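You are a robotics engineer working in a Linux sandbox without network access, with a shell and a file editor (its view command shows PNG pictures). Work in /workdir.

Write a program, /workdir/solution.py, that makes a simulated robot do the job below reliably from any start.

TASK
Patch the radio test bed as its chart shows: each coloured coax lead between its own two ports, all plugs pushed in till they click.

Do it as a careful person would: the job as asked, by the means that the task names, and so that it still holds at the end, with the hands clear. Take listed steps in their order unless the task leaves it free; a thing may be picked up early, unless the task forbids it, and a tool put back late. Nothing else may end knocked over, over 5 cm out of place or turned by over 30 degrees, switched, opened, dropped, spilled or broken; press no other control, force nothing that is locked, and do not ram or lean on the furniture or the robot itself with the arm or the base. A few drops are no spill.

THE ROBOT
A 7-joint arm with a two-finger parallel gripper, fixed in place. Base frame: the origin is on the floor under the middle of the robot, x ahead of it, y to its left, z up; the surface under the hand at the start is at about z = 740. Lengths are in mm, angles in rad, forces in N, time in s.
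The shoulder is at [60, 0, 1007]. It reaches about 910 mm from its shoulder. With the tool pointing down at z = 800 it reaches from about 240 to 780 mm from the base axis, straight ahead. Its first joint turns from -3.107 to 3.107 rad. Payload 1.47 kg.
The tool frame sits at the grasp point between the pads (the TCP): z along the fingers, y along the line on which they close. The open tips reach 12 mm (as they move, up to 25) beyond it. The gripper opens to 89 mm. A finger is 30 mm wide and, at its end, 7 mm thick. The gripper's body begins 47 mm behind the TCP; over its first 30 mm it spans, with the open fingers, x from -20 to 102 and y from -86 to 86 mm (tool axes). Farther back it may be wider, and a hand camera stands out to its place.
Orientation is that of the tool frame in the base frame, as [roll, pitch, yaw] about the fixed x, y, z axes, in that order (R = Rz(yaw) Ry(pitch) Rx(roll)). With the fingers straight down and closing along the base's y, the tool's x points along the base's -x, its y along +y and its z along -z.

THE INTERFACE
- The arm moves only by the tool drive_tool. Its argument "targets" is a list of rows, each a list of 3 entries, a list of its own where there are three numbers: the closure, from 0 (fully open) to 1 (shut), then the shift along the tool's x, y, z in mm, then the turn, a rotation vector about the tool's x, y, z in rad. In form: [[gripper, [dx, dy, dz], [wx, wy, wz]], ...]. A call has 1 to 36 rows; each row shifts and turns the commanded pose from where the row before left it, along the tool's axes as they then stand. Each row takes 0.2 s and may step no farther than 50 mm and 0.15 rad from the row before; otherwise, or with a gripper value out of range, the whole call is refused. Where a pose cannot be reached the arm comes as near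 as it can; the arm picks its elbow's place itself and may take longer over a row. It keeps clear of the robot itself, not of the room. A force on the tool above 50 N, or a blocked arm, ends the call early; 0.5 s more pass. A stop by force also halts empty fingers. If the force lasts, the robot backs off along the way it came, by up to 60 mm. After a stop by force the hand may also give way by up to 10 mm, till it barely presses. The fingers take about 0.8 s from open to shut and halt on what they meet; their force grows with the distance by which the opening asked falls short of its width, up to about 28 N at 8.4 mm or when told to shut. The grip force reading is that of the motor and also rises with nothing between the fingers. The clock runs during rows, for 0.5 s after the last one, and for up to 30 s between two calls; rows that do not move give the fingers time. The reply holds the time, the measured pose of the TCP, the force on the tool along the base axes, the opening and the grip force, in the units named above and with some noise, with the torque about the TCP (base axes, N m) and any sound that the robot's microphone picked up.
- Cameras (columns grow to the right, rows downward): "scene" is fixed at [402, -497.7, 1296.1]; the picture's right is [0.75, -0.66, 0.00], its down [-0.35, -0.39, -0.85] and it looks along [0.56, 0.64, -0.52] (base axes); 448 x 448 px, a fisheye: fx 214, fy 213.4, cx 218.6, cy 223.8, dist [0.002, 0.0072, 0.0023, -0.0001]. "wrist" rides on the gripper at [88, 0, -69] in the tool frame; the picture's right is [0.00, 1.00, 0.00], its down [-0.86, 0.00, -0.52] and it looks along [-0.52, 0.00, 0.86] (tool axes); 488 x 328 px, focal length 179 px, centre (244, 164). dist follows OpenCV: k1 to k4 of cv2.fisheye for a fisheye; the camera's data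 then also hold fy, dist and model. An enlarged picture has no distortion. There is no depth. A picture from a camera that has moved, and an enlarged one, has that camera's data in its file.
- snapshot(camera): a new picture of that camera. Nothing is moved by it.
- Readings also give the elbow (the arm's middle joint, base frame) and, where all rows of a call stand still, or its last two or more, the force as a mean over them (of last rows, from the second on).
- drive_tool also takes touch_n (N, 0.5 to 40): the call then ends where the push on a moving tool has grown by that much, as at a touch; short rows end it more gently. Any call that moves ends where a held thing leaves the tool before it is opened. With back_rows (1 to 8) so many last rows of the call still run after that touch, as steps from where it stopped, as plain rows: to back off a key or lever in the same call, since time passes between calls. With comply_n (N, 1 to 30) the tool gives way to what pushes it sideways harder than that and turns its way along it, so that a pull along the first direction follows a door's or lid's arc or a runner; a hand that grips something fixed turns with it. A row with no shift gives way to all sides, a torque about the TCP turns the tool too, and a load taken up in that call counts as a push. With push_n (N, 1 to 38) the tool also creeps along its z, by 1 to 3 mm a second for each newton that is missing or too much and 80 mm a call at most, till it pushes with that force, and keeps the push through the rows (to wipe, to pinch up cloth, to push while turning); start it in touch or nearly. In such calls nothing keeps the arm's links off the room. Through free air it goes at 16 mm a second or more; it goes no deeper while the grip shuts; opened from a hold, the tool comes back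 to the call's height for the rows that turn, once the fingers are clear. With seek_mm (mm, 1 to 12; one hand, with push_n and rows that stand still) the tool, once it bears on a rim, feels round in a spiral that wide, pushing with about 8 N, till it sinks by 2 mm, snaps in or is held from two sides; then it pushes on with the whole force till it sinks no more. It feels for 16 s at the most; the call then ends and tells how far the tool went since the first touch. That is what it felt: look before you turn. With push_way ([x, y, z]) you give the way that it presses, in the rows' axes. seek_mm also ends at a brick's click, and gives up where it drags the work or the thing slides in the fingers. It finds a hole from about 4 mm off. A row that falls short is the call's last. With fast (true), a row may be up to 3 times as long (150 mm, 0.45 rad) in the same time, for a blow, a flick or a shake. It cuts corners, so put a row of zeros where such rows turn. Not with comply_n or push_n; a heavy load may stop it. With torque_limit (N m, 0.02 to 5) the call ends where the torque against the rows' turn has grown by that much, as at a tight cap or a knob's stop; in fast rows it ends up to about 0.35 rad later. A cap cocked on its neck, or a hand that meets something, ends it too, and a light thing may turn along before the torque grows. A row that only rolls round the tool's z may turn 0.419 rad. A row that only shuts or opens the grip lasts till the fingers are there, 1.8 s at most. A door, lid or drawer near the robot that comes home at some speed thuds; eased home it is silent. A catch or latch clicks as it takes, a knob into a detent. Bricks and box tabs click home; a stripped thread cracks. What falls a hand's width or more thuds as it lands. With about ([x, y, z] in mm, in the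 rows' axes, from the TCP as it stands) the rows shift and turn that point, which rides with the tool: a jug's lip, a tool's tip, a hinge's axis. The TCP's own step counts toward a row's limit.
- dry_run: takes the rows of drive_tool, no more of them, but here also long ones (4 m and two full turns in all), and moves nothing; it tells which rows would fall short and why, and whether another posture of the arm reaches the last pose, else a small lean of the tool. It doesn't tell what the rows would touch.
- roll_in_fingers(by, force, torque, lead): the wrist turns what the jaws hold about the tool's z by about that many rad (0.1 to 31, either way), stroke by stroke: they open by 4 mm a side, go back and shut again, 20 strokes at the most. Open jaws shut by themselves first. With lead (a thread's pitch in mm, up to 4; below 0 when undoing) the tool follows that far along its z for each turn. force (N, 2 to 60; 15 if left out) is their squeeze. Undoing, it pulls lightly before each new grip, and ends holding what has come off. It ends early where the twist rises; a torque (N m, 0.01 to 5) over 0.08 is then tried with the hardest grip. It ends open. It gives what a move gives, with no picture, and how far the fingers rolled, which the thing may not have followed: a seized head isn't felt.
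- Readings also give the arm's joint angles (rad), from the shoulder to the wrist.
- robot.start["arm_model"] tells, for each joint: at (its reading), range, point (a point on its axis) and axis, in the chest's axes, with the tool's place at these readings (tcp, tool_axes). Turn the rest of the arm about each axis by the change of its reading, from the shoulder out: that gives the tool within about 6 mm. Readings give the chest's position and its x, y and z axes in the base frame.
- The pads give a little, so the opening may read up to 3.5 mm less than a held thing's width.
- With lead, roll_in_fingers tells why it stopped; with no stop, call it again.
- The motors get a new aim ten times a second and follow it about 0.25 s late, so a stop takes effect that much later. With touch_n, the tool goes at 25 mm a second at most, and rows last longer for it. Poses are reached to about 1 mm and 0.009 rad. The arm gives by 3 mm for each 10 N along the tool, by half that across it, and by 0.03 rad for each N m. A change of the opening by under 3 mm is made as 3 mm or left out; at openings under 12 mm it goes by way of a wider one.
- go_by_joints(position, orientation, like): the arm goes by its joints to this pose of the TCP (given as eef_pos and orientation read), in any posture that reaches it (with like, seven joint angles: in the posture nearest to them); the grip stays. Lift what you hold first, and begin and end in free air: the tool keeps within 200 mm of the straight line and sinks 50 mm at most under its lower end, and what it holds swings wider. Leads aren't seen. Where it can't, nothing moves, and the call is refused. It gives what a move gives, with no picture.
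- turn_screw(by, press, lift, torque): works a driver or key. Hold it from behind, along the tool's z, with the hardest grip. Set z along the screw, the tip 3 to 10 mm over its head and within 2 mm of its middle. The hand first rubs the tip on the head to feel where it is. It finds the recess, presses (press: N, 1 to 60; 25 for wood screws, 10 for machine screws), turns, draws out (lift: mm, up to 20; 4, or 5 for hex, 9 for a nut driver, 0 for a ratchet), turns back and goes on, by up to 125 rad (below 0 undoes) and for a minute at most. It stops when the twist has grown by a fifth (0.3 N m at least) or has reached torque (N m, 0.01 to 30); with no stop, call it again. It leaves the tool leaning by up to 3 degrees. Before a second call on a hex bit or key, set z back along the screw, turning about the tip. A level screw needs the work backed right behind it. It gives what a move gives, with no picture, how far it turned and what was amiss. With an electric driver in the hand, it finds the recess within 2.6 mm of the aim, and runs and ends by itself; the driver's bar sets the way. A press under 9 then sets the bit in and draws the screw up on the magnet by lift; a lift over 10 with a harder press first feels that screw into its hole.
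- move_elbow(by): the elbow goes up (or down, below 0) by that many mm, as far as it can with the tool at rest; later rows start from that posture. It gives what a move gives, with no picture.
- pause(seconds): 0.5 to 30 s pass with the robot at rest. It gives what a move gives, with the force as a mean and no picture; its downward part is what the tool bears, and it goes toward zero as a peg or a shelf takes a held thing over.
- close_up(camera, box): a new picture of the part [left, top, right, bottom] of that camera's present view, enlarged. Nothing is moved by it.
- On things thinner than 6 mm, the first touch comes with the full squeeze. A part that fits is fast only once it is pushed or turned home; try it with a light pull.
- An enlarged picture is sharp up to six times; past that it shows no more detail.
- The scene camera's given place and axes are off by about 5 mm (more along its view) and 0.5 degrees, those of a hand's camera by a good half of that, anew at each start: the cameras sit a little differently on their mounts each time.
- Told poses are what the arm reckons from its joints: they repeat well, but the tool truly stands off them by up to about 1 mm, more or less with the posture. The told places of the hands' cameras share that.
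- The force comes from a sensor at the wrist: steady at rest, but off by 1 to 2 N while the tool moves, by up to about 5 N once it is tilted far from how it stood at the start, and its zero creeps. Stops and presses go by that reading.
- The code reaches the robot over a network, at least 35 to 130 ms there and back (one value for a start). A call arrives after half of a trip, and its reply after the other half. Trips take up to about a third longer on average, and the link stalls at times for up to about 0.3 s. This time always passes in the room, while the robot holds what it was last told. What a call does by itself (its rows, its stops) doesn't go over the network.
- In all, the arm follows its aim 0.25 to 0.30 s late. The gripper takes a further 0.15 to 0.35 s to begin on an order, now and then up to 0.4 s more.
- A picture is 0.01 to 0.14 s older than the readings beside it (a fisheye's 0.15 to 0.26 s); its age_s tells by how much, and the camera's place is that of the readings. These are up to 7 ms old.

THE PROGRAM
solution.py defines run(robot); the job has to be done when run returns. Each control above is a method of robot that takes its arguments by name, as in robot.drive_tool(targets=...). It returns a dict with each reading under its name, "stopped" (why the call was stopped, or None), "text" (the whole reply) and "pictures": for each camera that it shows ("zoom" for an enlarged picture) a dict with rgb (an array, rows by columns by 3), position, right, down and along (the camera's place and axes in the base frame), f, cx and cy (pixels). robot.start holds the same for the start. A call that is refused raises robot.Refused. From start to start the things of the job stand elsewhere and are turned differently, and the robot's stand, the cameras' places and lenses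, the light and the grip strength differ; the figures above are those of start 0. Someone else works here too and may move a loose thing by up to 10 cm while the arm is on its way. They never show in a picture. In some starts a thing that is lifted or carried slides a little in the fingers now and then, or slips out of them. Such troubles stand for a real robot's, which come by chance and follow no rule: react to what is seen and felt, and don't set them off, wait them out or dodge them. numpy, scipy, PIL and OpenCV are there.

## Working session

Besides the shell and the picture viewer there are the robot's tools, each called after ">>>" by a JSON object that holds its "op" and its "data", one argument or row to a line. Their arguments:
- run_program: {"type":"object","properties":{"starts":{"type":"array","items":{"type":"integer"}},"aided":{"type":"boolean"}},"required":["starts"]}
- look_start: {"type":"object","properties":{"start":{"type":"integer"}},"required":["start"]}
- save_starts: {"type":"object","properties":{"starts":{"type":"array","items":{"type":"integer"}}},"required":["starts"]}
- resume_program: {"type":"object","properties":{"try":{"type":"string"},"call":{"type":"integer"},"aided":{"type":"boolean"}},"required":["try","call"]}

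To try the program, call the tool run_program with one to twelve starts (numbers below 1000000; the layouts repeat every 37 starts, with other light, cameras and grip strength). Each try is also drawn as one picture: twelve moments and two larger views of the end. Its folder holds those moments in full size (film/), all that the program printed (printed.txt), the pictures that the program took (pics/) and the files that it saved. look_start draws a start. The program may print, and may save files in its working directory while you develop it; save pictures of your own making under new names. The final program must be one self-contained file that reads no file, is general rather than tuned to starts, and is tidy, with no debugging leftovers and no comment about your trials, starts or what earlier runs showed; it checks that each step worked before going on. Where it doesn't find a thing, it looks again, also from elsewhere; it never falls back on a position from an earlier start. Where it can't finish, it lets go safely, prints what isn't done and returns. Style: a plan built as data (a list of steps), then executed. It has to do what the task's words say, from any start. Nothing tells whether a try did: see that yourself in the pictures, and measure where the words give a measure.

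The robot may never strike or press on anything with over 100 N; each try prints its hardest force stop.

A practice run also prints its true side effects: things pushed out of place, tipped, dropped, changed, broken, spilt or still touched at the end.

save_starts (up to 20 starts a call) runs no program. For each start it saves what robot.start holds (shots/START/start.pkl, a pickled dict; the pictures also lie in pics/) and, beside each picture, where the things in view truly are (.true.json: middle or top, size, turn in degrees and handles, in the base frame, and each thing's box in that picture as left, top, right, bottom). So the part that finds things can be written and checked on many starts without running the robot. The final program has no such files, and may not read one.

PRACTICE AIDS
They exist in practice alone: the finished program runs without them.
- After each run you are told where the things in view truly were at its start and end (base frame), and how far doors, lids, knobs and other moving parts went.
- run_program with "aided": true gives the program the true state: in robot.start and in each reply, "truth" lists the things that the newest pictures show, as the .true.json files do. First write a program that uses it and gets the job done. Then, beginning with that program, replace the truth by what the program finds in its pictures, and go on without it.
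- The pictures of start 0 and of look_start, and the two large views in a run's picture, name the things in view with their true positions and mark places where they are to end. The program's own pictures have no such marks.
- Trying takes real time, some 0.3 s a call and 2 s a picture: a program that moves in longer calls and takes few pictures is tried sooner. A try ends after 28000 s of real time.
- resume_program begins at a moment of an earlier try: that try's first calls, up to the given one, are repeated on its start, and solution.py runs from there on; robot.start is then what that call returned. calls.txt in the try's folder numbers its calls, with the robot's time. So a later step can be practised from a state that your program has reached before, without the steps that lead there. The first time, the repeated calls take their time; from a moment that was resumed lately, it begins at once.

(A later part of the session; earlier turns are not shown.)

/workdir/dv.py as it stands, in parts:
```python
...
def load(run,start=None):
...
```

View /workdir/v/a.png

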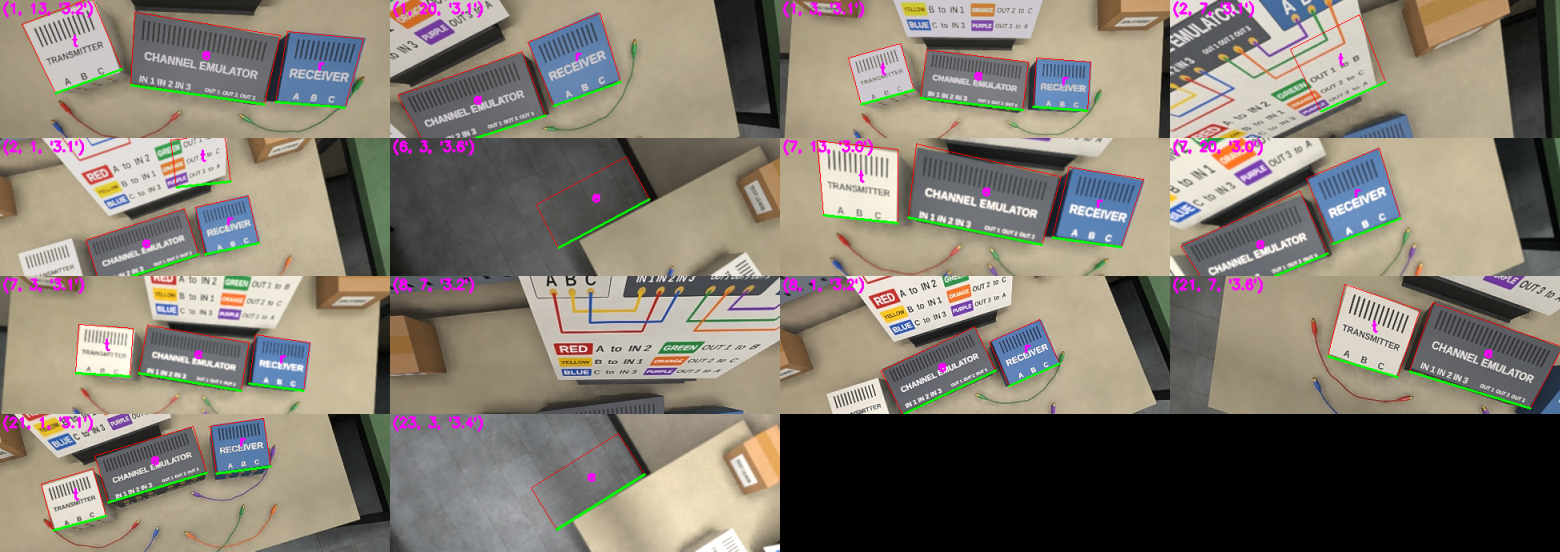

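```bash
cd /workdir && ls && cat src/a_base.py
```

```text
ba0.py
dv.py
exp.py
lib0.py
lp.py
mont.py
pics
runs
shots
sol_dev.py
solution.py
src
start0
t1.py
v
"""Patch the radio test bed as its chart shows.

The wrist camera finds the instruments, their ports and the leads, and reads the chart.
Each plug is then taken from above by its body, carried to its port and pushed in till it
clicks. Lengths are in mm, angles in rad, forces in N; a heading is an angle about the vertical.
"""
from collections import Counter
from dataclasses import dataclass, field, replace

import cv2
import numpy as np
from scipy.optimize import least_squares, minimize
from scipy.spatial.transform import Rotation

UP = np.array([0.0, 0.0, 1.0])

# Arm and hand.
WRIST_BACK, WRIST_SIDE = 247.0, 76.0    # from the TCP to the wrist's centre
STRETCH_MIN, STRETCH_MAX = 195.0, 634.0  # usable distance from the shoulder to that centre
FULL_GAP, GRASP_GAP = 89.0, 21.0
FINGER_TIP, FINGER_HALF, FINGER_THICK = 25.0, 15.0, 7.0
KNUCKLE_HALF = 64.0                      # half the hand's width at the height of an instrument
FREE_ROWS = 172                          # rows of the wrist picture that the fingers never hide

# Instruments: name -> width and the side offsets of its groups of three ports, left to right.
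INSTRUMENTS = {"transmitter": (180.0, [0.0]), "emulator": (340.0, [82.5, -82.5]), "receiver": (180.0, [0.0])}
PORT_NAMES = ["transmitter A", "transmitter B", "transmitter C", "IN 1", "IN 2", "IN 3",
              "OUT 1", "OUT 2", "OUT 3", "receiver A", "receiver B", "receiver C"]
ROW_OWNERS = [name for name, (_, rows) in INSTRUMENTS.items() for _ in rows]
BOX_DEPTH, BOX_HEIGHT = 160.0, 68.0
LETTERING_BACK, LETTERING_HALF = 28.0, np.array([20.0, 70.0])  # the patch of a top that names a row of ports
PORT_HEIGHT, PORT_PITCH, RING_RADIUS = 40.0, 45.0, 9.5
NOMINAL_BENCH = 740.0

# A plug along its axis, from its middle: pin, collar, body, cone.
TIP, COLLAR_FRONT, BODY_FRONT, BODY_BACK, CONE_BACK = 24.0, 16.0, 11.0, -14.0, -24.0
PIN_RADIUS, COLLAR_RADIUS, BODY_RADIUS, CABLE_RADIUS = 3.25, 6.0, 6.5, 2.1

# Hue ranges (degrees) of the leads once the bench has been balanced to its own colour.
HUES = {"red": (-18, 11), "orange": (11, 34), "yellow": (34, 62), "green": (95, 170),
        "blue": (198, 245), "purple": (250, 305)}
COLOURS = list(HUES)
BENCH_RGB = np.array([176.0, 164.0, 138.0])


class Setback(Exception):
    """A step did not work; the job may still be finished another way."""


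# ---------------------------------------------------------------- geometry

def ahead(heading):
    return np.array([np.cos(heading), np.sin(heading), 0.0])


def leftward(heading):
    return np.array([-np.sin(heading), np.cos(heading), 0.0])


def heading_of(vector):
    return float(np.arctan2(vector[1], vector[0]))


def wrap(angle):
    return (angle + np.pi) % (2 * np.pi) - np.pi


def at_height(point, z):
    return np.array([point[0], point[1], z], float)


def flat_distance(a, b):
    return float(np.hypot(a[0] - b[0], a[1] - b[1]))


def tool_frame(heading, tilt=0.0):
    """Fingers down, camera side towards the heading, finger tips swung forward by the tilt."""
    x = np.cos(tilt) * ahead(heading) + np.sin(tilt) * UP
    z = np.sin(tilt) * ahead(heading) - np.cos(tilt) * UP
    return np.column_stack([x, np.cross(z, x), z])


def lattice(*axes):
    """All combinations of the given values, one to a row."""
    return np.stack(np.meshgrid(*axes, indexing="ij"), -1).reshape(-1, len(axes)).astype(float)


def place(points, origin, heading):
    """Flat points given as (ahead, left) of a pose, in the base frame."""
    points = np.asarray(points, float)
    return origin + points[..., :1] * ahead(heading) + points[..., 1:2] * leftward(heading)


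# ---------------------------------------------------------------- the arm

class Arm:
    """Moves the tool to poses of the base frame and keeps the latest readings."""

    def __init__(self, robot):
        self.robot = robot
        self.shoulder = np.add(robot.start["chest position"], robot.start["arm_model"]["point"][1])
        self.closure = 0.0
        self.read(robot.start)

    def read(self, reply):
        self.pos = np.array(reply["eef_pos"], float)
        self.rot = Rotation.from_euler("xyz", reply["orientation"]).as_matrix()
        self.joints = np.array(reply["joint angles"], float)
        self.force = np.array(reply.get("mean force", reply["contact_force"]), float)
        self.gap = reply["finger_gap"]
        self.heard = str(reply.get("heard", ""))
        self.stopped = reply["stopped"]

    def azimuth(self, point):
        return heading_of(point - self.shoulder)

    def stretch(self, pos, rot):
        """Distance from the shoulder to the wrist's centre at a tool pose."""
        axis = rot[:, 2]
        back = pos - WRIST_BACK * axis - self.shoulder
        along = back @ axis
        return float(np.hypot(along, np.linalg.norm(back - along * axis) - WRIST_SIDE))

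    def reaches(self, pos, rot):
        facing_out = abs(wrap(heading_of(-np.cross(rot[:, 1], UP)) - self.azimuth(pos))) < 2.75
        return facing_out and STRETCH_MIN < self.stretch(pos, rot) < STRETCH_MAX

    def drive(self, rows, **options):
        """Run rows of (shift, turn); False if they were stopped early."""
        rows = [[self.closure, [float(v) for v in shift], [float(v) for v in turn]] for shift, turn in rows]
        for first in range(0, len(rows), 36):
            self.read(self.robot.drive_tool(targets=rows[first:first + 36], **options))
            if self.stopped:
                return False
        return True

    def rest(self, count):
        return [(np.zeros(3), np.zeros(3))] * count

    def follow(self, poses, step=40.0, settle=1, **options):
        """Go through the poses on straight lines; False if stopped early."""
        pos, rot, rows = self.pos, self.rot, []
        for goal, goal_rot in poses:
            turn = Rotation.from_matrix(rot.T @ goal_rot).as_rotvec()
            count = int(max(np.linalg.norm(goal - pos) / step, np.linalg.norm(turn) / 0.13)) + 1
            for _ in range(count):
                rows.append((rot.T @ (goal - pos) / count, turn / count))
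                rot = rot @ Rotation.from_rotvec(turn / count).as_matrix()
            pos = goal
        return self.drive(rows + self.rest(settle), **options)

    def move(self, pos, rot=None, **options):
        return self.follow([(pos, self.rot if rot is None else rot)], **options)

    def trim(self, pos, rot):
        """Take out what is left of the error at a pose in free air."""
        for _ in range(2):
            turn = Rotation.from_matrix(self.rot.T @ rot).magnitude()
            if np.linalg.norm(pos - self.pos) < 0.7 and turn < 0.01:
                return
            self.move(pos, rot)

    def travel(self, pos, rot, floor):
        """Go to a pose round the shoulder, crossing no lower than the floor."""
        def polar(point, frame):
            heading = heading_of(np.cross(UP, frame[:, 1]))
            bearing = self.azimuth(point)
            return np.array([bearing, flat_distance(point, self.shoulder), max(point[2], floor),
                             wrap(heading - bearing), np.arctan2(frame[2, 0], -frame[2, 2])])

        start, end = polar(self.pos, self.rot), polar(pos, rot)
        count = int(max(abs(end[0] - start[0]) / 0.07, abs(end[3] - start[3]) / 0.2)) + 1
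        poses = [(at_height(self.pos, floor), self.rot)] if self.pos[2] < floor - 3 else []
        for share in np.arange(1, count + 1) / count:
            bearing, radius, z, heading, tilt = start + share * (end - start)
            poses.append((at_height(self.shoulder + radius * ahead(bearing), z), tool_frame(bearing + heading, tilt)))
        if pos[2] < floor:
            poses.append((pos, rot))
        if not self.follow(poses, step=46.0, settle=2) or np.linalg.norm(self.pos - pos) > 12:
            raise Setback(f"the arm did not get to its place ({self.stopped})")

    def unwind(self, pos, rot):
        """Go by joints to a pose in free air, in the plain elbow-up posture."""
        like = [self.azimuth(pos), -0.3, 0.0, 2.0, 0.0, 1.0, 0.0]
        orientation = Rotation.from_matrix(rot).as_euler("xyz").tolist()
        self.read(self.robot.go_by_joints(position=[float(v) for v in pos], orientation=orientation, like=like))

    def twisted(self):
        swivel = abs(np.sin(self.joints[1]) * np.sin(self.joints[2]))
        return swivel > 0.2 or abs(self.joints[2]) > 1.0 or abs(self.joints[4]) > 0.7

    def set_gap(self, gap):
        self.closure = float(np.clip(1 - gap / FULL_GAP, 0, 1))
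        self.drive(self.rest(3))


# ---------------------------------------------------------------- pictures

@dataclass
class View:
    """A colour-balanced picture with its pinhole camera (axes: right, down, along)."""
    rgb: np.ndarray
    position: np.ndarray
    axes: np.ndarray
    f: float
    centre: np.ndarray

    def project(self, points):
        local = (np.asarray(points, float) - self.position) @ self.axes
        return self.centre + self.f * local[..., :2] / np.maximum(local[..., 2:], 1e-3)

    def rays(self, pixels):
        flat = (np.asarray(pixels, float) - self.centre) / self.f
        return np.concatenate([flat, np.ones_like(flat[..., :1])], -1) @ self.axes.T


def sample(image, pixels):
    """Bilinear values of an image at (column, row) places; zero outside."""
    pixels = np.asarray(pixels, np.float32)
    count = pixels.size // 2
    padded = np.zeros((-(-count // 1024) * 1024, 2), np.float32)
    padded[:count] = pixels.reshape(-1, 2)
    values = cv2.remap(np.asarray(image, np.float32), padded.reshape(-1, 1024, 2), None, cv2.INTER_LINEAR)
    return values.reshape(len(padded), -1)[:count].reshape(pixels.shape[:-1] + image.shape[2:])


def hsv(rgb):
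    """Hue in degrees from -40, saturation, and value as a share of the bench's."""
    hue, saturation, value = cv2.split(cv2.cvtColor(np.asarray(rgb, np.float32), cv2.COLOR_RGB2HSV))
    return (hue + 40) % 360 - 40, saturation, value / BENCH_RGB[0]


def lead_labels(rgb):
    """For each pixel the index of its lead colour, or -1."""
    hue, saturation, value = hsv(rgb)
    labels = np.full(hue.shape, -1, np.int8)
    for index, (colour, (low, high)) in enumerate(HUES.items()):
        vivid = {"yellow": 0.55, "orange": 0.5, "red": 0.42}.get(colour, 0.3)
        labels[(hue >= low) & (hue < high) & (saturation > vivid) & (value > 0.2)] = index
    return labels


def goldness(rgb):
    hue, saturation, value = hsv(rgb)
    return np.clip((saturation - 0.35) / 0.25, 0, 1) * ((hue > 22) & (hue < 62) & (value > 0.2))


def bench_mask(rgb):
    hue, saturation, value = hsv(rgb)
    return (hue > 24) & (hue < 66) & (saturation > 0.13) & (saturation < 0.38) & (value > 0.35)


class Map:
    """Pictures laid flat on a level plane: columns run along the heading, rows to its left."""

    def __init__(self, views, middle, heading, half, mm):
        self.middle, self.heading, self.mm = np.asarray(middle, float), heading, mm
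        self.half = np.round(np.asarray(half, float) / mm)
        points = self.points()
        self.rgb = np.zeros(points.shape, np.float32)
        self.seen = np.zeros(points.shape[:2], bool)
        for view in views:
            pixels = view.project(points)
            inside = ((pixels >= 0) & (pixels <= np.array(view.rgb.shape[1::-1]) - 1)).all(-1) & ~self.seen
            if inside.any():
                self.rgb[inside] = sample(view.rgb, pixels[inside])
                self.seen |= inside

    def point(self, pixels):
        return place((np.asarray(pixels, float) - self.half) * self.mm, self.middle, self.heading)

    def points(self):
        return self.point(np.stack(np.meshgrid(*map(np.arange, 2 * self.half + 1)), -1))

    def pixel(self, points):
        offset = np.asarray(points, float) - self.middle
        return np.stack([offset @ ahead(self.heading), offset @ leftward(self.heading)], -1) / self.mm + self.half


class Eye:
    """The wrist camera, with its colour balance and its true seat on the hand."""

    def __init__(self, robot, arm):
        self.robot, self.arm = robot, arm
        told = robot.start["pictures"]["wrist"]
        self.size = np.array(told["rgb"].shape[1::-1], float)
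        self.f, self.centre = told["f"], np.array([told["cx"], told["cy"]])
        self.axes = arm.rot.T @ np.column_stack([told["right"], told["down"], told["along"]])
        self.told_seat = arm.rot.T @ (told["position"] - arm.pos)
        self.seat = self.told_seat.copy()
        self.gain = np.ones(3)

    def take(self, box=None):
        """A picture of the whole view, or an enlarged one of a box in it."""
        if box is None:
            told = self.robot.snapshot(camera="wrist")["pictures"]["wrist"]
        else:
            told = self.robot.close_up(camera="wrist", box=[int(round(v)) for v in box])["pictures"]["zoom"]
        position = told["position"] + self.arm.rot @ (self.seat - self.told_seat)
        return View((told["rgb"] * self.gain).astype(np.float32), position,
                    np.column_stack([told["right"], told["down"], told["along"]]),
                    told["f"], np.array([told["cx"], told["cy"]]) - 0.5)

    def outlook(self):
        return View(None, self.arm.pos + self.arm.rot @ self.seat, self.arm.rot @ self.axes, self.f, self.centre)

    def frame(self, points):
        """One enlarged picture that holds the points as far as the camera sees them."""
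        pixels = np.clip(self.outlook().project(points), 0, self.size)
        low, high = pixels.min(0), pixels.max(0)
        half = self.size / 2 * np.clip(np.max((high - low) / self.size), 1 / 6, 1)
        middle = np.clip((low + high) / 2, half, self.size - half)
        return self.take([*(middle - half), *(middle + half)])

    def tiles(self, points, zoom):
        """Enlarged pictures that together cover the points, above the fingers."""
        pixels = np.clip(self.outlook().project(points), 0, [self.size[0], FREE_ROWS])
        low, high, tile = pixels.min(0), pixels.max(0), self.size / zoom
        starts = []
        for axis, limit in enumerate([self.size[0], FREE_ROWS]):
            count = int(np.ceil((high[axis] - low[axis] - 4) / (tile[axis] - 2)))
            first = np.linspace(low[axis], high[axis] - tile[axis], count) if count > 1 \
                else [(low[axis] + high[axis] - tile[axis]) / 2]
            starts.append(np.clip(first, 0, limit - tile[axis]))
        return [self.take([*corner, *(corner + tile)]) for corner in lattice(*starts)]

    def pose(self, points, tilt):
        """Outward-facing tool poses of one tilt that put the camera at the points, or as near as the arm gets."""
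        heading = self.arm.azimuth(points[0])
        for shift in np.arange(0, 300, 10.0):
            for lean in sorted(np.arange(tilt % 0.1, max(tilt, 0.75) + 0.01, 0.1), key=lambda t: abs(t - tilt)):
                rot = tool_frame(heading, lean)
                places = [point - shift * ahead(heading) - rot @ self.seat for point in points]
                if all(self.arm.reaches(pos, rot) for pos in places):
                    return places, rot
        raise Setback("no place to look from")
```

```bash
cd /workdir && cat src/b_find.py
```

```text
# ---------------------------------------------------------------- finding the equipment

def bench_colour(rgb):
    """The bench's colour as this camera shows it: the commonest warm tone."""
    pixels = rgb.reshape(-1, 3)[::3] + 1.0
    warmth = np.log(pixels[:, 0] / pixels[:, 2])
    tint = np.log(pixels[:, 1] / np.sqrt(pixels[:, 0] * pixels[:, 2]))
    weight = pixels.sum(1) * np.clip(warmth + 0.1, 0, 0.4) * (np.abs(tint - 0.1) < 0.15)
    counts, edges = np.histogram(warmth, np.arange(-0.1, 0.9, 0.02), weights=weight)
    peak = edges[np.argmax(np.convolve(counts, [1, 2, 3, 2, 1], "same"))] + 0.01
    return np.median(pixels[(np.abs(warmth - peak) < 0.04) & (weight > 0)], axis=0)


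def finger_corners(view):
    """The outer corners of the two finger tips in a picture of them over the bench."""
    bright = cv2.GaussianBlur(view.rgb.max(2), (0, 0), 0.8)
    level = (np.percentile(bright[-40:], 8) + np.median(bright[:60])) / 2
    _, parts = cv2.connectedComponents((bright < level).astype(np.uint8))
    middle, corners = bright.shape[1] // 2, []
    for side, columns in ((-1, slice(0, middle)), (1, slice(middle, None))):
        bottom = parts[-1, columns]
        if not bottom.any():
            raise Setback("a finger is not in the picture")
        finger = parts == np.bincount(bottom[bottom > 0]).argmax()
        top = int(np.argmax(finger.sum(1) > 8))
        rows = np.arange(top + 6, min(top + 40, len(finger)))
        edge = [side * np.max(side * np.nonzero(finger[row])[0]) + side * 0.5 for row in rows]
        line = np.polyfit(rows, edge, 1)
        if top < 3 or np.std(edge - np.polyval(line, rows)) > 0.8:
            raise Setback("a finger's outline is not clear")
        inner = (np.polyval(line, top) - side * np.arange(6, 16)).astype(int)
        row = np.mean(np.argmax(finger[:, inner], axis=0)) - 0.5
        corners.append([np.polyval(line, row), row])
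    return np.array(corners)


@dataclass
class Box:
    """An instrument: the middle of its top and the heading in which plugs go into it."""
    name: str
    middle: np.ndarray
    heading: float

    @property
    def half(self):
        return np.array([BOX_DEPTH, INSTRUMENTS[self.name][0]]) / 2

    def corners(self):
        return place(self.half * [[1, 1], [1, -1], [-1, -1], [-1, 1]], self.middle, self.heading)

    def clearance(self, points):
        """Level distance of points from the box; below zero inside it."""
        offset = np.asarray(points) - self.middle
        out = np.abs(np.stack([offset @ ahead(self.heading), offset @ leftward(self.heading)], -1)) - self.half
        return np.linalg.norm(np.maximum(out, 0), axis=-1) + np.minimum(out.max(-1), 0)


def find_box(view, name, shoulder, near, within):
    """The best match for an instrument's top that lies between two distances from a point, or None."""
    mm, width, bench = 4.0, INSTRUMENTS[name][0], bench_mask(view.rgb)
    if bench.mean() < 0.05:
        return None
    hue, saturation, value = hsv(view.rgb / np.median(hsv(view.rgb)[2][bench]))
    tone = {"transmitter": (saturation < 0.135) & (value > 1.06),
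            "emulator": (saturation < 0.3) & (value > 0.25) & (value < 1.06) & (view.rgb[..., 2] > 0.96 * view.rgb[..., 0]),
            "receiver": (saturation > 0.35) & (hue > 190) & (hue < 235)}[name]
    masks = replace(view, rgb=np.dstack([tone, bench, np.ones_like(tone)]).astype(np.float32))
    best, best_score = None, 0.45
    for heading in heading_of(near - shoulder) + np.radians(np.arange(-72, 73, 4)):
        flat = Map([masks], near, heading, [within[1] + 240] * 2, mm)

        def total(depth, breadth, forward=0.0):
            size = (int(depth / mm) | 1, int(breadth / mm) | 1)
            sums = cv2.boxFilter(flat.rgb, -1, size, normalize=False, borderType=cv2.BORDER_CONSTANT)
            return np.roll(sums, -int(forward / mm), axis=1) * mm * mm

        inside, front = total(BOX_DEPTH, width), total(60, width, -BOX_DEPTH / 2 - 55)
        border = total(BOX_DEPTH + 40, width + 40) - inside
        score = inside[..., 0] / (BOX_DEPTH * width) - 0.8 * border[..., 0] / (border[..., 2] + 1)
        offset, outward = flat.points() - near, (flat.points() - shoulder)[..., :2]
        distance = np.hypot(offset[..., 0], offset[..., 1])
        score *= (distance >= within[0]) & (distance <= within[1]) & (front[..., 1] > 0.55 * front[..., 2] + 500)
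        score *= outward @ ahead(heading)[:2] > 0.55 * np.linalg.norm(outward, axis=-1)
        row, column = np.unravel_index(np.argmax(score), score.shape)
        if score[row, column] > best_score:
            best, best_score = Box(name, flat.point([column, row]), float(heading)), score[row, column]
    return best


def fit_rings(view, middle, heading, reach, turn):
    """Fit a row of three gold port rings near a guess: its middle, heading and how well it fits."""
    gold = goldness(view.rgb).astype(np.float32)
    angles = np.radians(np.arange(-30, 211, 20))

    def ring_points(radius):
        rim = np.column_stack([radius * np.cos(angles), radius * np.sin(angles)])
        return np.concatenate([rim + [offset, 0] for offset in (-PORT_PITCH, 0, PORT_PITCH)])

    def scores(poses, image, inner, outer):
        total = 0.0
        for sign, radius in ((1, inner), (-1, outer)):
            side, height = ring_points(radius).T
            turned = heading + poses[:, 2:]
            points = place(poses[:, :2], middle, heading)[:, None] + np.stack(
                [-np.sin(turned) * side, np.cos(turned) * side, height + 0 * turned], -1)
            total = total + sign * sample(image, view.project(points)).mean(1)
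        return total

    soft = cv2.GaussianBlur(gold, (0, 0), 1.5)
    poses = lattice(np.arange(-reach, reach + 1, 2.0), np.arange(-reach, reach + 1, 3.0),
                    np.arange(-turn, turn + 0.01, 0.04))
    coarse = np.concatenate([scores(part, soft, 6.5, 13.0) for part in np.array_split(poses, len(poses) // 4000 + 1)])
    pose = poses[np.argmax(coarse)]
    for step in (0.8, 0.3, 0.1):
        poses = pose + lattice(*[np.arange(-4, 5)] * 3) * [step, step, step / 60]
        pose = poses[np.argmax(scores(poses, soft, RING_RADIUS - 1.3, RING_RADIUS + 1.3))]
    return place(pose[:2], middle, heading), heading + pose[2], float(scores(pose[None], gold, 7.0, 12.5)[0])


def sheet_outline(view):
    """The outline of the largest white sheet in a picture."""
    _, saturation, value = hsv(view.rgb)
    white = (saturation < 0.16) & (value > 0.72 * np.percentile(value, 93))
    white = cv2.morphologyEx(white.astype(np.uint8), cv2.MORPH_OPEN, np.ones((3, 3)))
    outlines, _ = cv2.findContours(white, cv2.RETR_EXTERNAL, cv2.CHAIN_APPROX_SIMPLE)
    if not outlines:
        raise Setback("no chart in view")
    return cv2.convexHull(max(outlines, key=cv2.contourArea))[:, 0]


def read_wires(view):
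    """The wire colour at each of the twelve ports in the chart's diagram, left to right, or None.

    Just below the drawn ports a level line crosses twelve wires, each colour twice."""
    hue, saturation, _ = hsv(view.rgb)
    saturation = saturation * cv2.fillConvexPoly(np.zeros(hue.shape, np.uint8), sheet_outline(view), 1)
    columns, votes = np.arange(hue.shape[1]), Counter()
    for slope, row in lattice(np.arange(-0.2, 0.21, 0.02), np.arange(len(hue))):
        rows = np.clip(np.round(row + slope * (columns - len(columns) / 2)).astype(int), 0, len(hue) - 1)
        runs = np.flatnonzero(np.diff(np.r_[0, saturation[rows, columns] > 0.27, 0])).reshape(-1, 2)
        if len(runs) == len(PORT_NAMES) and np.diff(runs).max() < len(columns) / 35:
            cores = [a + np.argmax(saturation[rows[a:b], columns[a:b]]) for a, b in runs]
            wires = tuple(colour for tint in hue[rows[cores], cores]
                          for colour, (low, high) in HUES.items() if low <= tint < high)
            if all(wires.count(colour) == 2 for colour in COLOURS):
                votes[wires] += 1
    wires, count = (votes.most_common(1) or [(None, 0)])[0]
    return wires if count >= max(6, 0.7 * sum(votes.values())) else None
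```

```bash
cd /workdir && cat src/d_job.py exp.py src/z_dev.py dv.py t1.py
```

```text
# ---------------------------------------------------------------- the job

@dataclass
class Row:
    """Three ports side by side, with the lettering on the top above them to know their place by."""
    box: str
    middle: np.ndarray
    heading: float
    lettering: np.ndarray = field(repr=False)


@dataclass
class Port:
    name: str
    colour: str
    row: int
    side: float
    plugged: bool = False


class Job:
    """What is known of the test bed, and the steps that a plan is made of."""

    def __init__(self, robot):
        self.arm = Arm(robot)
        self.eye = Eye(robot, self.arm)
        self.bench = NOMINAL_BENCH
        self.boxes, self.rows, self.ports = {}, {}, []

    @property
    def top(self):
        return self.bench + BOX_HEIGHT

    @property
    def clear_height(self):
        """TCP height at which the fingers pass over everything in front of the chart."""
        return self.top + FINGER_TIP + 17

    def go(self, pos, rot):
        self.arm.travel(pos, rot, self.clear_height)

    def look_from(self, point, tilt):
        (pos,), rot = self.eye.pose([point], tilt)
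        self.go(pos, rot)
        if self.arm.twisted() and pos[2] > self.bench + 200:
            self.arm.unwind(pos, rot)

    def towards_robot(self, point, distance):
        return point - distance * ahead(self.arm.azimuth(point))

    def wide_view(self):
        view = self.eye.take()
        view.rgb = view.rgb[:FREE_ROWS]
        return view

    # ------------------------------------------------------------ getting to know the bench

    def find_instruments(self):
        arm, first = self.arm, self.arm.azimuth(self.arm.pos)
        arm.closure = 1 - GRASP_GAP / FULL_GAP
        for swing in (0.0, 0.6, -0.6, 1.2, -1.2):
            bearing, radius = first + swing, 440.0
            for _ in range(2):
                (pos,), rot = self.eye.pose([at_height(arm.shoulder + radius * ahead(bearing), self.bench + 540)], 0.55)
                if self.eye.gain.std() == 0:
                    arm.unwind(pos, rot)
                    arm.drive(arm.rest(2))
                else:
                    self.go(pos, rot)
                self.eye.gain = self.eye.gain * BENCH_RGB / bench_colour(self.wide_view().rgb / self.eye.gain) / self.eye.gain
                found = find_boxes([self.wide_view()], arm.shoulder, bearing, self.top)
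                found = {name: box for name, (score, box) in found.items() if score > 0.4}
                if "emulator" not in found:
                    break
                middle = np.mean([box.middle for box in found.values()], axis=0)
                if len(found) == len(INSTRUMENTS) and abs(wrap(arm.azimuth(middle) - bearing)) < 0.3:
                    self.boxes = found
                    return
                bearing = arm.azimuth(found["emulator"].middle)
                radius = flat_distance(found["emulator"].middle, arm.shoulder) - 170
        raise Setback("the three instruments were not found")

    def gauge_bench(self):
        """Over a bare spot, find the camera's seat from the finger tips and the bench's height by touch."""
        arm, box = self.arm, self.boxes["emulator"]
        middle = at_height(box.middle - 230 * ahead(box.heading), self.bench)
        self.look_from(middle + 440 * UP, 0.35)
        flat = Map(self.eye.tiles(place(lattice([-150, 150], [-320, 320]), middle, box.heading), 2),
                   middle, box.heading, (150, 320), 2.0)
        bare = cv2.morphologyEx(bench_mask(flat.rgb).astype(np.uint8), cv2.MORPH_CLOSE, np.ones((2, 2)))
        room = cv2.distanceTransform(np.pad(bare, 1), cv2.DIST_L2, 5)[1:-1, 1:-1] * flat.mm
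        for index in np.argsort(-room, axis=None)[:4000]:
            spot = flat.point(np.unravel_index(index, room.shape)[::-1])
            rot = tool_frame(arm.azimuth(spot))
            if arm.reaches(spot + FINGER_TIP * UP, rot) and min(b.clearance(spot) for b in self.boxes.values()) > 75:
                break
        else:
            raise Setback("no bare spot on the bench")
        self.go(spot + (FINGER_TIP + 35) * UP, rot)
        self.calibrate()
        if arm.move(spot + (FINGER_TIP - 30) * UP, step=5, settle=0, touch_n=3):
            raise Setback("the bench is not where it was expected")
        self.bench = arm.pos[2] - FINGER_TIP
        arm.move(at_height(arm.pos, self.clear_height))

    def calibrate(self):
        arm, eye = self.arm, self.eye
        arm.set_gap(32)
        half = arm.gap / 2 + FINGER_THICK
        tips = np.array([[FINGER_HALF, -half, FINGER_TIP], [FINGER_HALF, half, FINGER_TIP]])
        view = eye.frame(arm.pos + (tips * [1, 1.6, 1]) @ arm.rot.T)
        rays = View(None, None, eye.axes, view.f, view.centre).rays(finger_corners(view))
        depth = 2 * half / (rays[1, 1] - rays[0, 1])
        seat = (tips - depth * rays).mean(0)
        if np.linalg.norm(seat - eye.told_seat) > 16:
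            raise Setback("the finger tips are not where they should be in the picture")
        eye.seat = seat
        arm.set_gap(GRASP_GAP)

    def measure_ports(self, name):
        """Look at an instrument from above, then at each row of its ports from close by."""
        box = self.boxes[name]
        front = at_height(box.middle - BOX_DEPTH / 2 * ahead(box.heading), self.top)
        self.look_from(self.towards_robot(front, 20) + 370 * UP, 0.35)
        score, seen = find_boxes([self.wide_view()], self.arm.shoulder, self.arm.azimuth(front), self.top).get(name, (0, None))
        if score < 0.4 or flat_distance(seen.middle, box.middle) > 160:
            raise Setback(f"the {name} is not where it was seen")
        box, rows = seen, []
        for side in INSTRUMENTS[name][1]:
            guess = at_height(place([-BOX_DEPTH / 2, side], box.middle, box.heading), self.bench + PORT_HEIGHT)
            rows.append(self.measure_row(name, guess, box.heading))
            heading = rows[0].heading if len(rows) == 1 else heading_of(np.cross(rows[0].middle - rows[1].middle, UP))
            box = Box(name, at_height(place([BOX_DEPTH / 2, -side], rows[-1].middle, heading), self.top), heading)
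        self.boxes[name] = box
        first = ROW_OWNERS.index(name)
        self.rows.update(enumerate(rows, first))

    def measure_row(self, name, middle, heading):
        for attempt, (back, height) in enumerate([(62, 185), (80, 170), (50, 140)]):
            eye_point = middle - back * ahead(heading) + height * UP
            (near, over), rot = self.eye.pose([eye_point, eye_point + (back + 10) * ahead(heading)], 0.3)
            self.go(near, rot)
            span = place(lattice([-20, 20], [-85, 85]), middle, heading)
            found, turned, quality = fit_rings(self.eye.frame(span), middle, heading, 18 + 10 * attempt, 0.16 + 0.08 * attempt)
            span = place(lattice([-5, 5], [-62, 62]), found, turned)
            found, turned, quality = fit_rings(self.eye.frame(span), found, turned, 2, 0.04)
            self.note(name, found, turned, quality)
            if quality > 0.6:
                self.arm.move(over, settle=2)
                patch = place([LETTERING_BACK, 0], at_height(found, self.top), turned)
                view = self.eye.frame(place(LETTERING_HALF * lattice([-1.1, 1.1], [-1.1, 1.1]), patch, turned))
                return Row(name, found, turned, Map([view], patch, turned, LETTERING_HALF, 0.5).rgb.mean(2))
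        raise Setback(f"the ports of the {name} were not found")

    def read_chart(self):
        box = self.boxes["emulator"]
        chart = at_height(box.middle + 200 * ahead(box.heading), self.bench + 220)
        for back, height, side in [(370, 220, 0), (330, 140, 0), (400, 260, 90), (400, 260, -90)]:
            point = self.towards_robot(chart, back) + side * leftward(box.heading) + height * UP
            self.look_from(point, 1.15)
            span = place(lattice([-60, 60], [-270, 270]), chart, box.heading)
            wires = read_chart(self.eye.frame(np.concatenate([span - 120 * UP, span + 140 * UP])))
            if wires:
                self.ports = [Port(name, colour, index // 3, PORT_PITCH * (1 - index % 3))
                              for index, (name, colour) in enumerate(zip(PORT_NAMES, wires))]
                return
        raise Setback("the chart could not be read")

    def note(self, *a):
        pass

def run(robot):
    job=Job(robot); arm=job.arm; eye=job.eye
    job.find_instruments(); note(job.boxes)
    job.gauge_bench(); note('bench',job.bench,'seat',eye.seat,eye.seat-eye.told_seat)
    for g in (0,28):
        arm.set_gap(g); eye.frame(arm.pos+np.array([[15,-36,25],[15,36,25]])@arm.rot.T)
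    arm.set_gap(GRASP_GAP)
    for n in INSTRUMENTS: job.measure_ports(n)
    note(job.boxes)
    job.read_chart(); note([p.colour for p in job.ports])
    for a,b in ((0,1),(2,3)):
        h=heading_of(ahead(job.rows[a].heading)+ahead(job.rows[b].heading))
        m=at_height((job.rows[a].middle+job.rows[b].middle)/2-130*ahead(h),job.bench)
        job.look_from(m+480*UP,0.3)
        eye.tiles(place(lattice([-220,220],[-330,330]),m,h),3); note('group',m,h)


# ==== DEV ====
import pickle, sys, time, traceback
LOG = []
_take = Eye.take
def _logged(self, box=None):
    v = _take(self, box)
    names = [f.name for f in traceback.extract_stack()[:-1]][-4:]
    LOG.append(dict(position=v.position, axes=v.axes, f=v.f, centre=v.centre, gain=self.gain.copy(), pos=self.arm.pos.copy(),
                    rot=self.arm.rot.copy(), gap=self.arm.gap, tag='/'.join(names), seat=self.seat.copy(), eaxes=self.axes))
    return v
Eye.take = _logged
_read = Arm.read
def _read2(self, reply):
    _read(self, reply); self.clock = reply['clock']
    TRACE.append((reply['clock'], sys._getframe(3).f_code.co_name if sys._getframe(2).f_back else '', self.pos.round(1).tolist(), self.joints.round(2).tolist(), self.force.round(1).tolist(), self.gap, self.heard, self.stopped, len(LOG)))
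TRACE = []
Arm.read = _read2
def fmt(x):
    if isinstance(x, (np.ndarray, list, tuple)) and len(x) and isinstance(x[0], (float, np.floating)): return str(np.round(x, 2).tolist())
    if isinstance(x, (float, np.floating)): return '%.3f' % x
    return str(x)
OUT = []
def note(*a):
    OUT.append('[%d t%.0f] ' % (len(LOG), TRACE[-1][0]) + ' '.join(map(fmt, a)))
Job.note = lambda self, *a: note(*a)
_run = run
def run(robot):
    t = time.time()
    try:
        _run(robot)
    except Exception:
        note(traceback.format_exc()); print(traceback.format_exc()[-600:])
    finally:
        note('real time', time.time() - t)
        pickle.dump(dict(log=LOG, trace=TRACE, job={k: v for k, v in vars(JOB[0]).items() if k not in ('arm', 'eye')} and str({k: v for k, v in vars(JOB[0]).items() if k not in ('arm', 'eye')})), open('log.pkl', 'wb'))
        open('notes.txt', 'w').write('\n'.join(OUT) + '\n')
JOB = []
_init = Job.__init__
def _init2(self, robot):
    JOB.append(self); _init(self, robot)
Job.__init__ = _init2
import pickle,glob,os,sys,cv2,numpy as np
from mont import mont
def rd(run,start=None):
    return sorted(glob.glob(f'/workdir/runs/{int(run):03d}_start{"*" if start is None else start}'))[0]
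def load(run,start=None):
    import sol_dev as S
    d=rd(run,start); D=pickle.load(open(d+'/log.pkl','rb'))
    fs=sorted([f for f in glob.glob(d+'/pics/*.png') if not os.path.basename(f).startswith('000_')],key=lambda f:int(os.path.basename(f).split('_')[0]))
    class L:
        log=D['log']; trace=D['trace']; job=D['job']; dir=d; extra=D.get('extra')
        def __len__(s): return len(D['log'])
        def __getitem__(s,i):
            m=D['log'][i]; v=S.View((cv2.imread(fs[i])[...,::-1]*m['gain']).astype(np.float32),m['position'],m['axes'],m['f'],m['centre']); v.m=m; return v
        def tagged(s,t): return [i for i,m in enumerate(D['log']) if t in m['tag']]
    assert len(fs)==len(D['log']),(len(fs),len(D['log']))
    return L()
def bgr(rgb,text=None):
    im=np.clip(rgb,0,255).astype(np.uint8)[...,::-1].copy()
    if text is not None: cv2.putText(im,str(text),(3,16),0,.55,(255,0,255),2)
    return im
if __name__=='__main__':
    L=load(sys.argv[1],sys.argv[2]); idx=eval(sys.argv[5]) if len(sys.argv)>5 else range(len(L))
    mont([bgr(L[i].rgb,i) for i in idx],'v/a.png',int(sys.argv[3]),float(sys.argv[4]))
from dv import *
from sol_dev import *
import time
ims=[]; sh=np.array([60,0,1007.])
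def rebal(v,ref):
    v.rgb=(v.rgb/v.m['gain']*BENCH_RGB/bench_colour((ref.rgb/ref.m['gain'])[:172])).astype(np.float32); return v
for s in (1,2,6,7,8,21,23):
    L=load(9,s); T=L.tagged('wide_view')
    for i in [i for i in T if 'measure' in L.log[i]['tag']][-2:]+[i for i in T if 'find_i' in L.log[i]['tag']][-1:]:
        v=rebal(L[i],L[0]); v.rgb=v.rgb[:172]; t=time.time()
        mid=at_height(sh+650*ahead(heading_of(v.position-sh)),808); F=[]
        r=find_box(v,'receiver',sh,mid,(0,650)); 
        e=find_box(v,'emulator',sh,r.middle,(240,420)) if r else find_box(v,'emulator',sh,mid,(0,600))
        tr=find_box(v,'transmitter',sh,e.middle,(240,420)) if e else find_box(v,'transmitter',sh,mid,(0,200))
        im=bgr(v.rgb,(s,i,'%.1f'%(time.time()-t)))
        for bx in (r,e,tr):
            if bx:
                p=v.project(bx.corners()).astype(np.int32); cv2.polylines(im,[p],True,(0,0,255),1); cv2.line(im,p[2],p[3],(0,255,0),2); cv2.putText(im,bx.name[0],p.mean(0).astype(int),0,.6,(255,0,255),2)
        ims.append(im)
mont(ims,'v/a.png',4,.8)
L=load(9,7)
for i in range(-4,0): print(read_wires(rebal(L[i],L[0])))
```

View /workdir/start0/pics/000_scene.png

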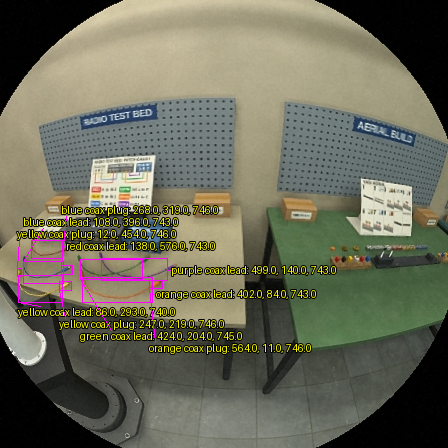

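```bash
cd /workdir && cat mont.py; ls runs; ls shots/2 shots/2/pics; python3 -c "
import json
d=json.load(open('shots/2/pics/000_scene.true.json'))
print(json.dumps(d)[:1500])"; cat runs/009_start7/notes.txt; nproc
```

```text
import sys,cv2,numpy as np
def mont(files,out,cols=3,scale=1.0):
    ims=[cv2.imread(f) if isinstance(f,str) else f for f in files]
    ims=[cv2.resize(i,None,fx=scale,fy=scale,interpolation=cv2.INTER_CUBIC if scale>1 else cv2.INTER_AREA) for i in ims]
    h=max(i.shape[0] for i in ims);w=max(i.shape[1] for i in ims)
    rows=(len(ims)+cols-1)//cols
    M=np.zeros((rows*h,cols*w,3),np.uint8)
    for k,i in enumerate(ims):
        M[k//cols*h:k//cols*h+i.shape[0],k%cols*w:k%cols*w+i.shape[1]]=i
    cv2.imwrite(out,M)
if __name__=='__main__':
    mont(sys.argv[4:],sys.argv[1],int(sys.argv[2]),float(sys.argv[3]))
002_start1
004_start0
005_start0
006_start0
007_start0
008_start0
009_start1
009_start2
009_start21
009_start23
009_start6
009_start7
009_start8
shots/2:
pics
start.pkl

shots/2/pics:
000_scene.json
000_scene.png
000_scene.true.json
000_wrist.json
000_wrist.png
000_wrist.true.json
{"time_s": 0.0, "things": [{"name": "red coax lead", "centre": [397.0, 285.0, 743.0], "corners": [[399.0, 161.0, 744.0], [425.0, 136.0, 746.0], [461.0, 431.0, 746.0], [461.0, 431.0, 746.0]], "top_z": 746.0, "box": [358, 186, 380, 219]}, {"name": "red coax plug", "centre": [443.0, 122.0, 746.0], "size": [13.0, 13.0, 48.0], "yaw": -128.0, "tilt": 90, "foot_top_z": [740.0, 753.0], "box": [368, 218, 376, 227]}, {"name": "yellow coax lead", "centre": [247.0, 269.0, 743.0], "corners": [[266.0, 122.0, 746.0], [273.0, 114.0, 746.0], [309.0, 414.0, 746.0], [296.0, 404.0, 746.0]], "top_z": 746.0, "box": [329, 174, 355, 206]}, {"name": "yellow coax plug", "centre": [289.0, 97.0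, 746.0], "size": [13.0, 13.0, 48.0], "yaw": -138.0, "tilt": 90, "foot_top_z": [740.0, 753.0]}, {"name": "blue coax lead", "centre": [406.0, 317.0, 745.0], "corners": [[434.0, 475.0, 746.0], [456.0, 163.0, 746.0], [456.0, 163.0, 746.0], [434.0, 475.0, 746.0]], "top_z": 747.0, "box": [363, 181, 376, 218]}, {"name": "blue coax plug", "centre": [472.0, 147.0, 746.0], "size": [13.0, 13.0, 48.0], "yaw": -135.0, "tilt": 90, "foot_top_z": [740.0, 753.0], "box": [374, 217, 381, 227]}, {"name": "green coax lead", "centre": [301.0, -104.0, 745.0], "corners": [[303.0, 14.0, 744.0], [341.0, -219.0, 746.0], [373.0, -237.0, 747.0], [331.0, 46.0, 746.0]], "top_z": 747.0, "box": [319, 220, 347, 285]}, {"name": "green coax plug", "centre": [347.0, 62.0, 746.0], "size": [13.0, 13.0, 48.0], "yaw": -46.0, "tilt": 90, "foot_top_z": [7
[4 t9] {'transmitter': Box(name='transmitter', middle=array([241.26749708, 659.85292807, 808.        ]), heading=0.6801000739701172), 'emulator': Box(name='emulator', middle=array([450.10968727, 449.35366537, 808.        ]), heading=0.6801000739701172), 'receiver': Box(name='receiver', middle=array([651.98376926, 254.44163179, 808.        ]), heading=0.7673665365698337)}
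[7 t22] bench 739.500 seat [87.43, 2.59, -67.07] [1.03, 2.54, 4.03]
[12 t34] transmitter [189.54, 605.43, 779.5] 0.751 1.000
[16 t42] emulator [340.31, 461.37, 779.5] 0.695 1.000
[19 t46] emulator [445.96, 334.76, 779.5] 0.695 1.000
[23 t52] receiver [603.38, 194.59, 779.5] 0.729 1.000
[24 t54] {'transmitter': Box(name='transmitter', middle=array([248.04059555, 659.99587957, 807.5       ]), heading=np.float64(0.7505448102045104)), 'emulator': Box(name='emulator', middle=array([454.52832906, 449.35787875, 807.5       ]), heading=0.6953476496951411), 'receiver': Box(name='receiver', middle=array([663.05543279, 247.87655815, 807.5       ]), heading=np.float64(0.7289332835732618))}
[28 t64] Traceback (most recent call last):
  File "solution.py", line 697, in run
    _run(robot)
    ~~~~^^^^^^^
  File "solution.py", line 660, in run
    job.read_chart(); note([p.colour for p in job.ports])
    ~~~~~~~~~~~~~~^^
  File "solution.py", line 646, in read_chart
    raise Setback("the chart could not be read")
<run_path>.Setback: the chart could not be read

[28 t64] real time 39.801
2
```

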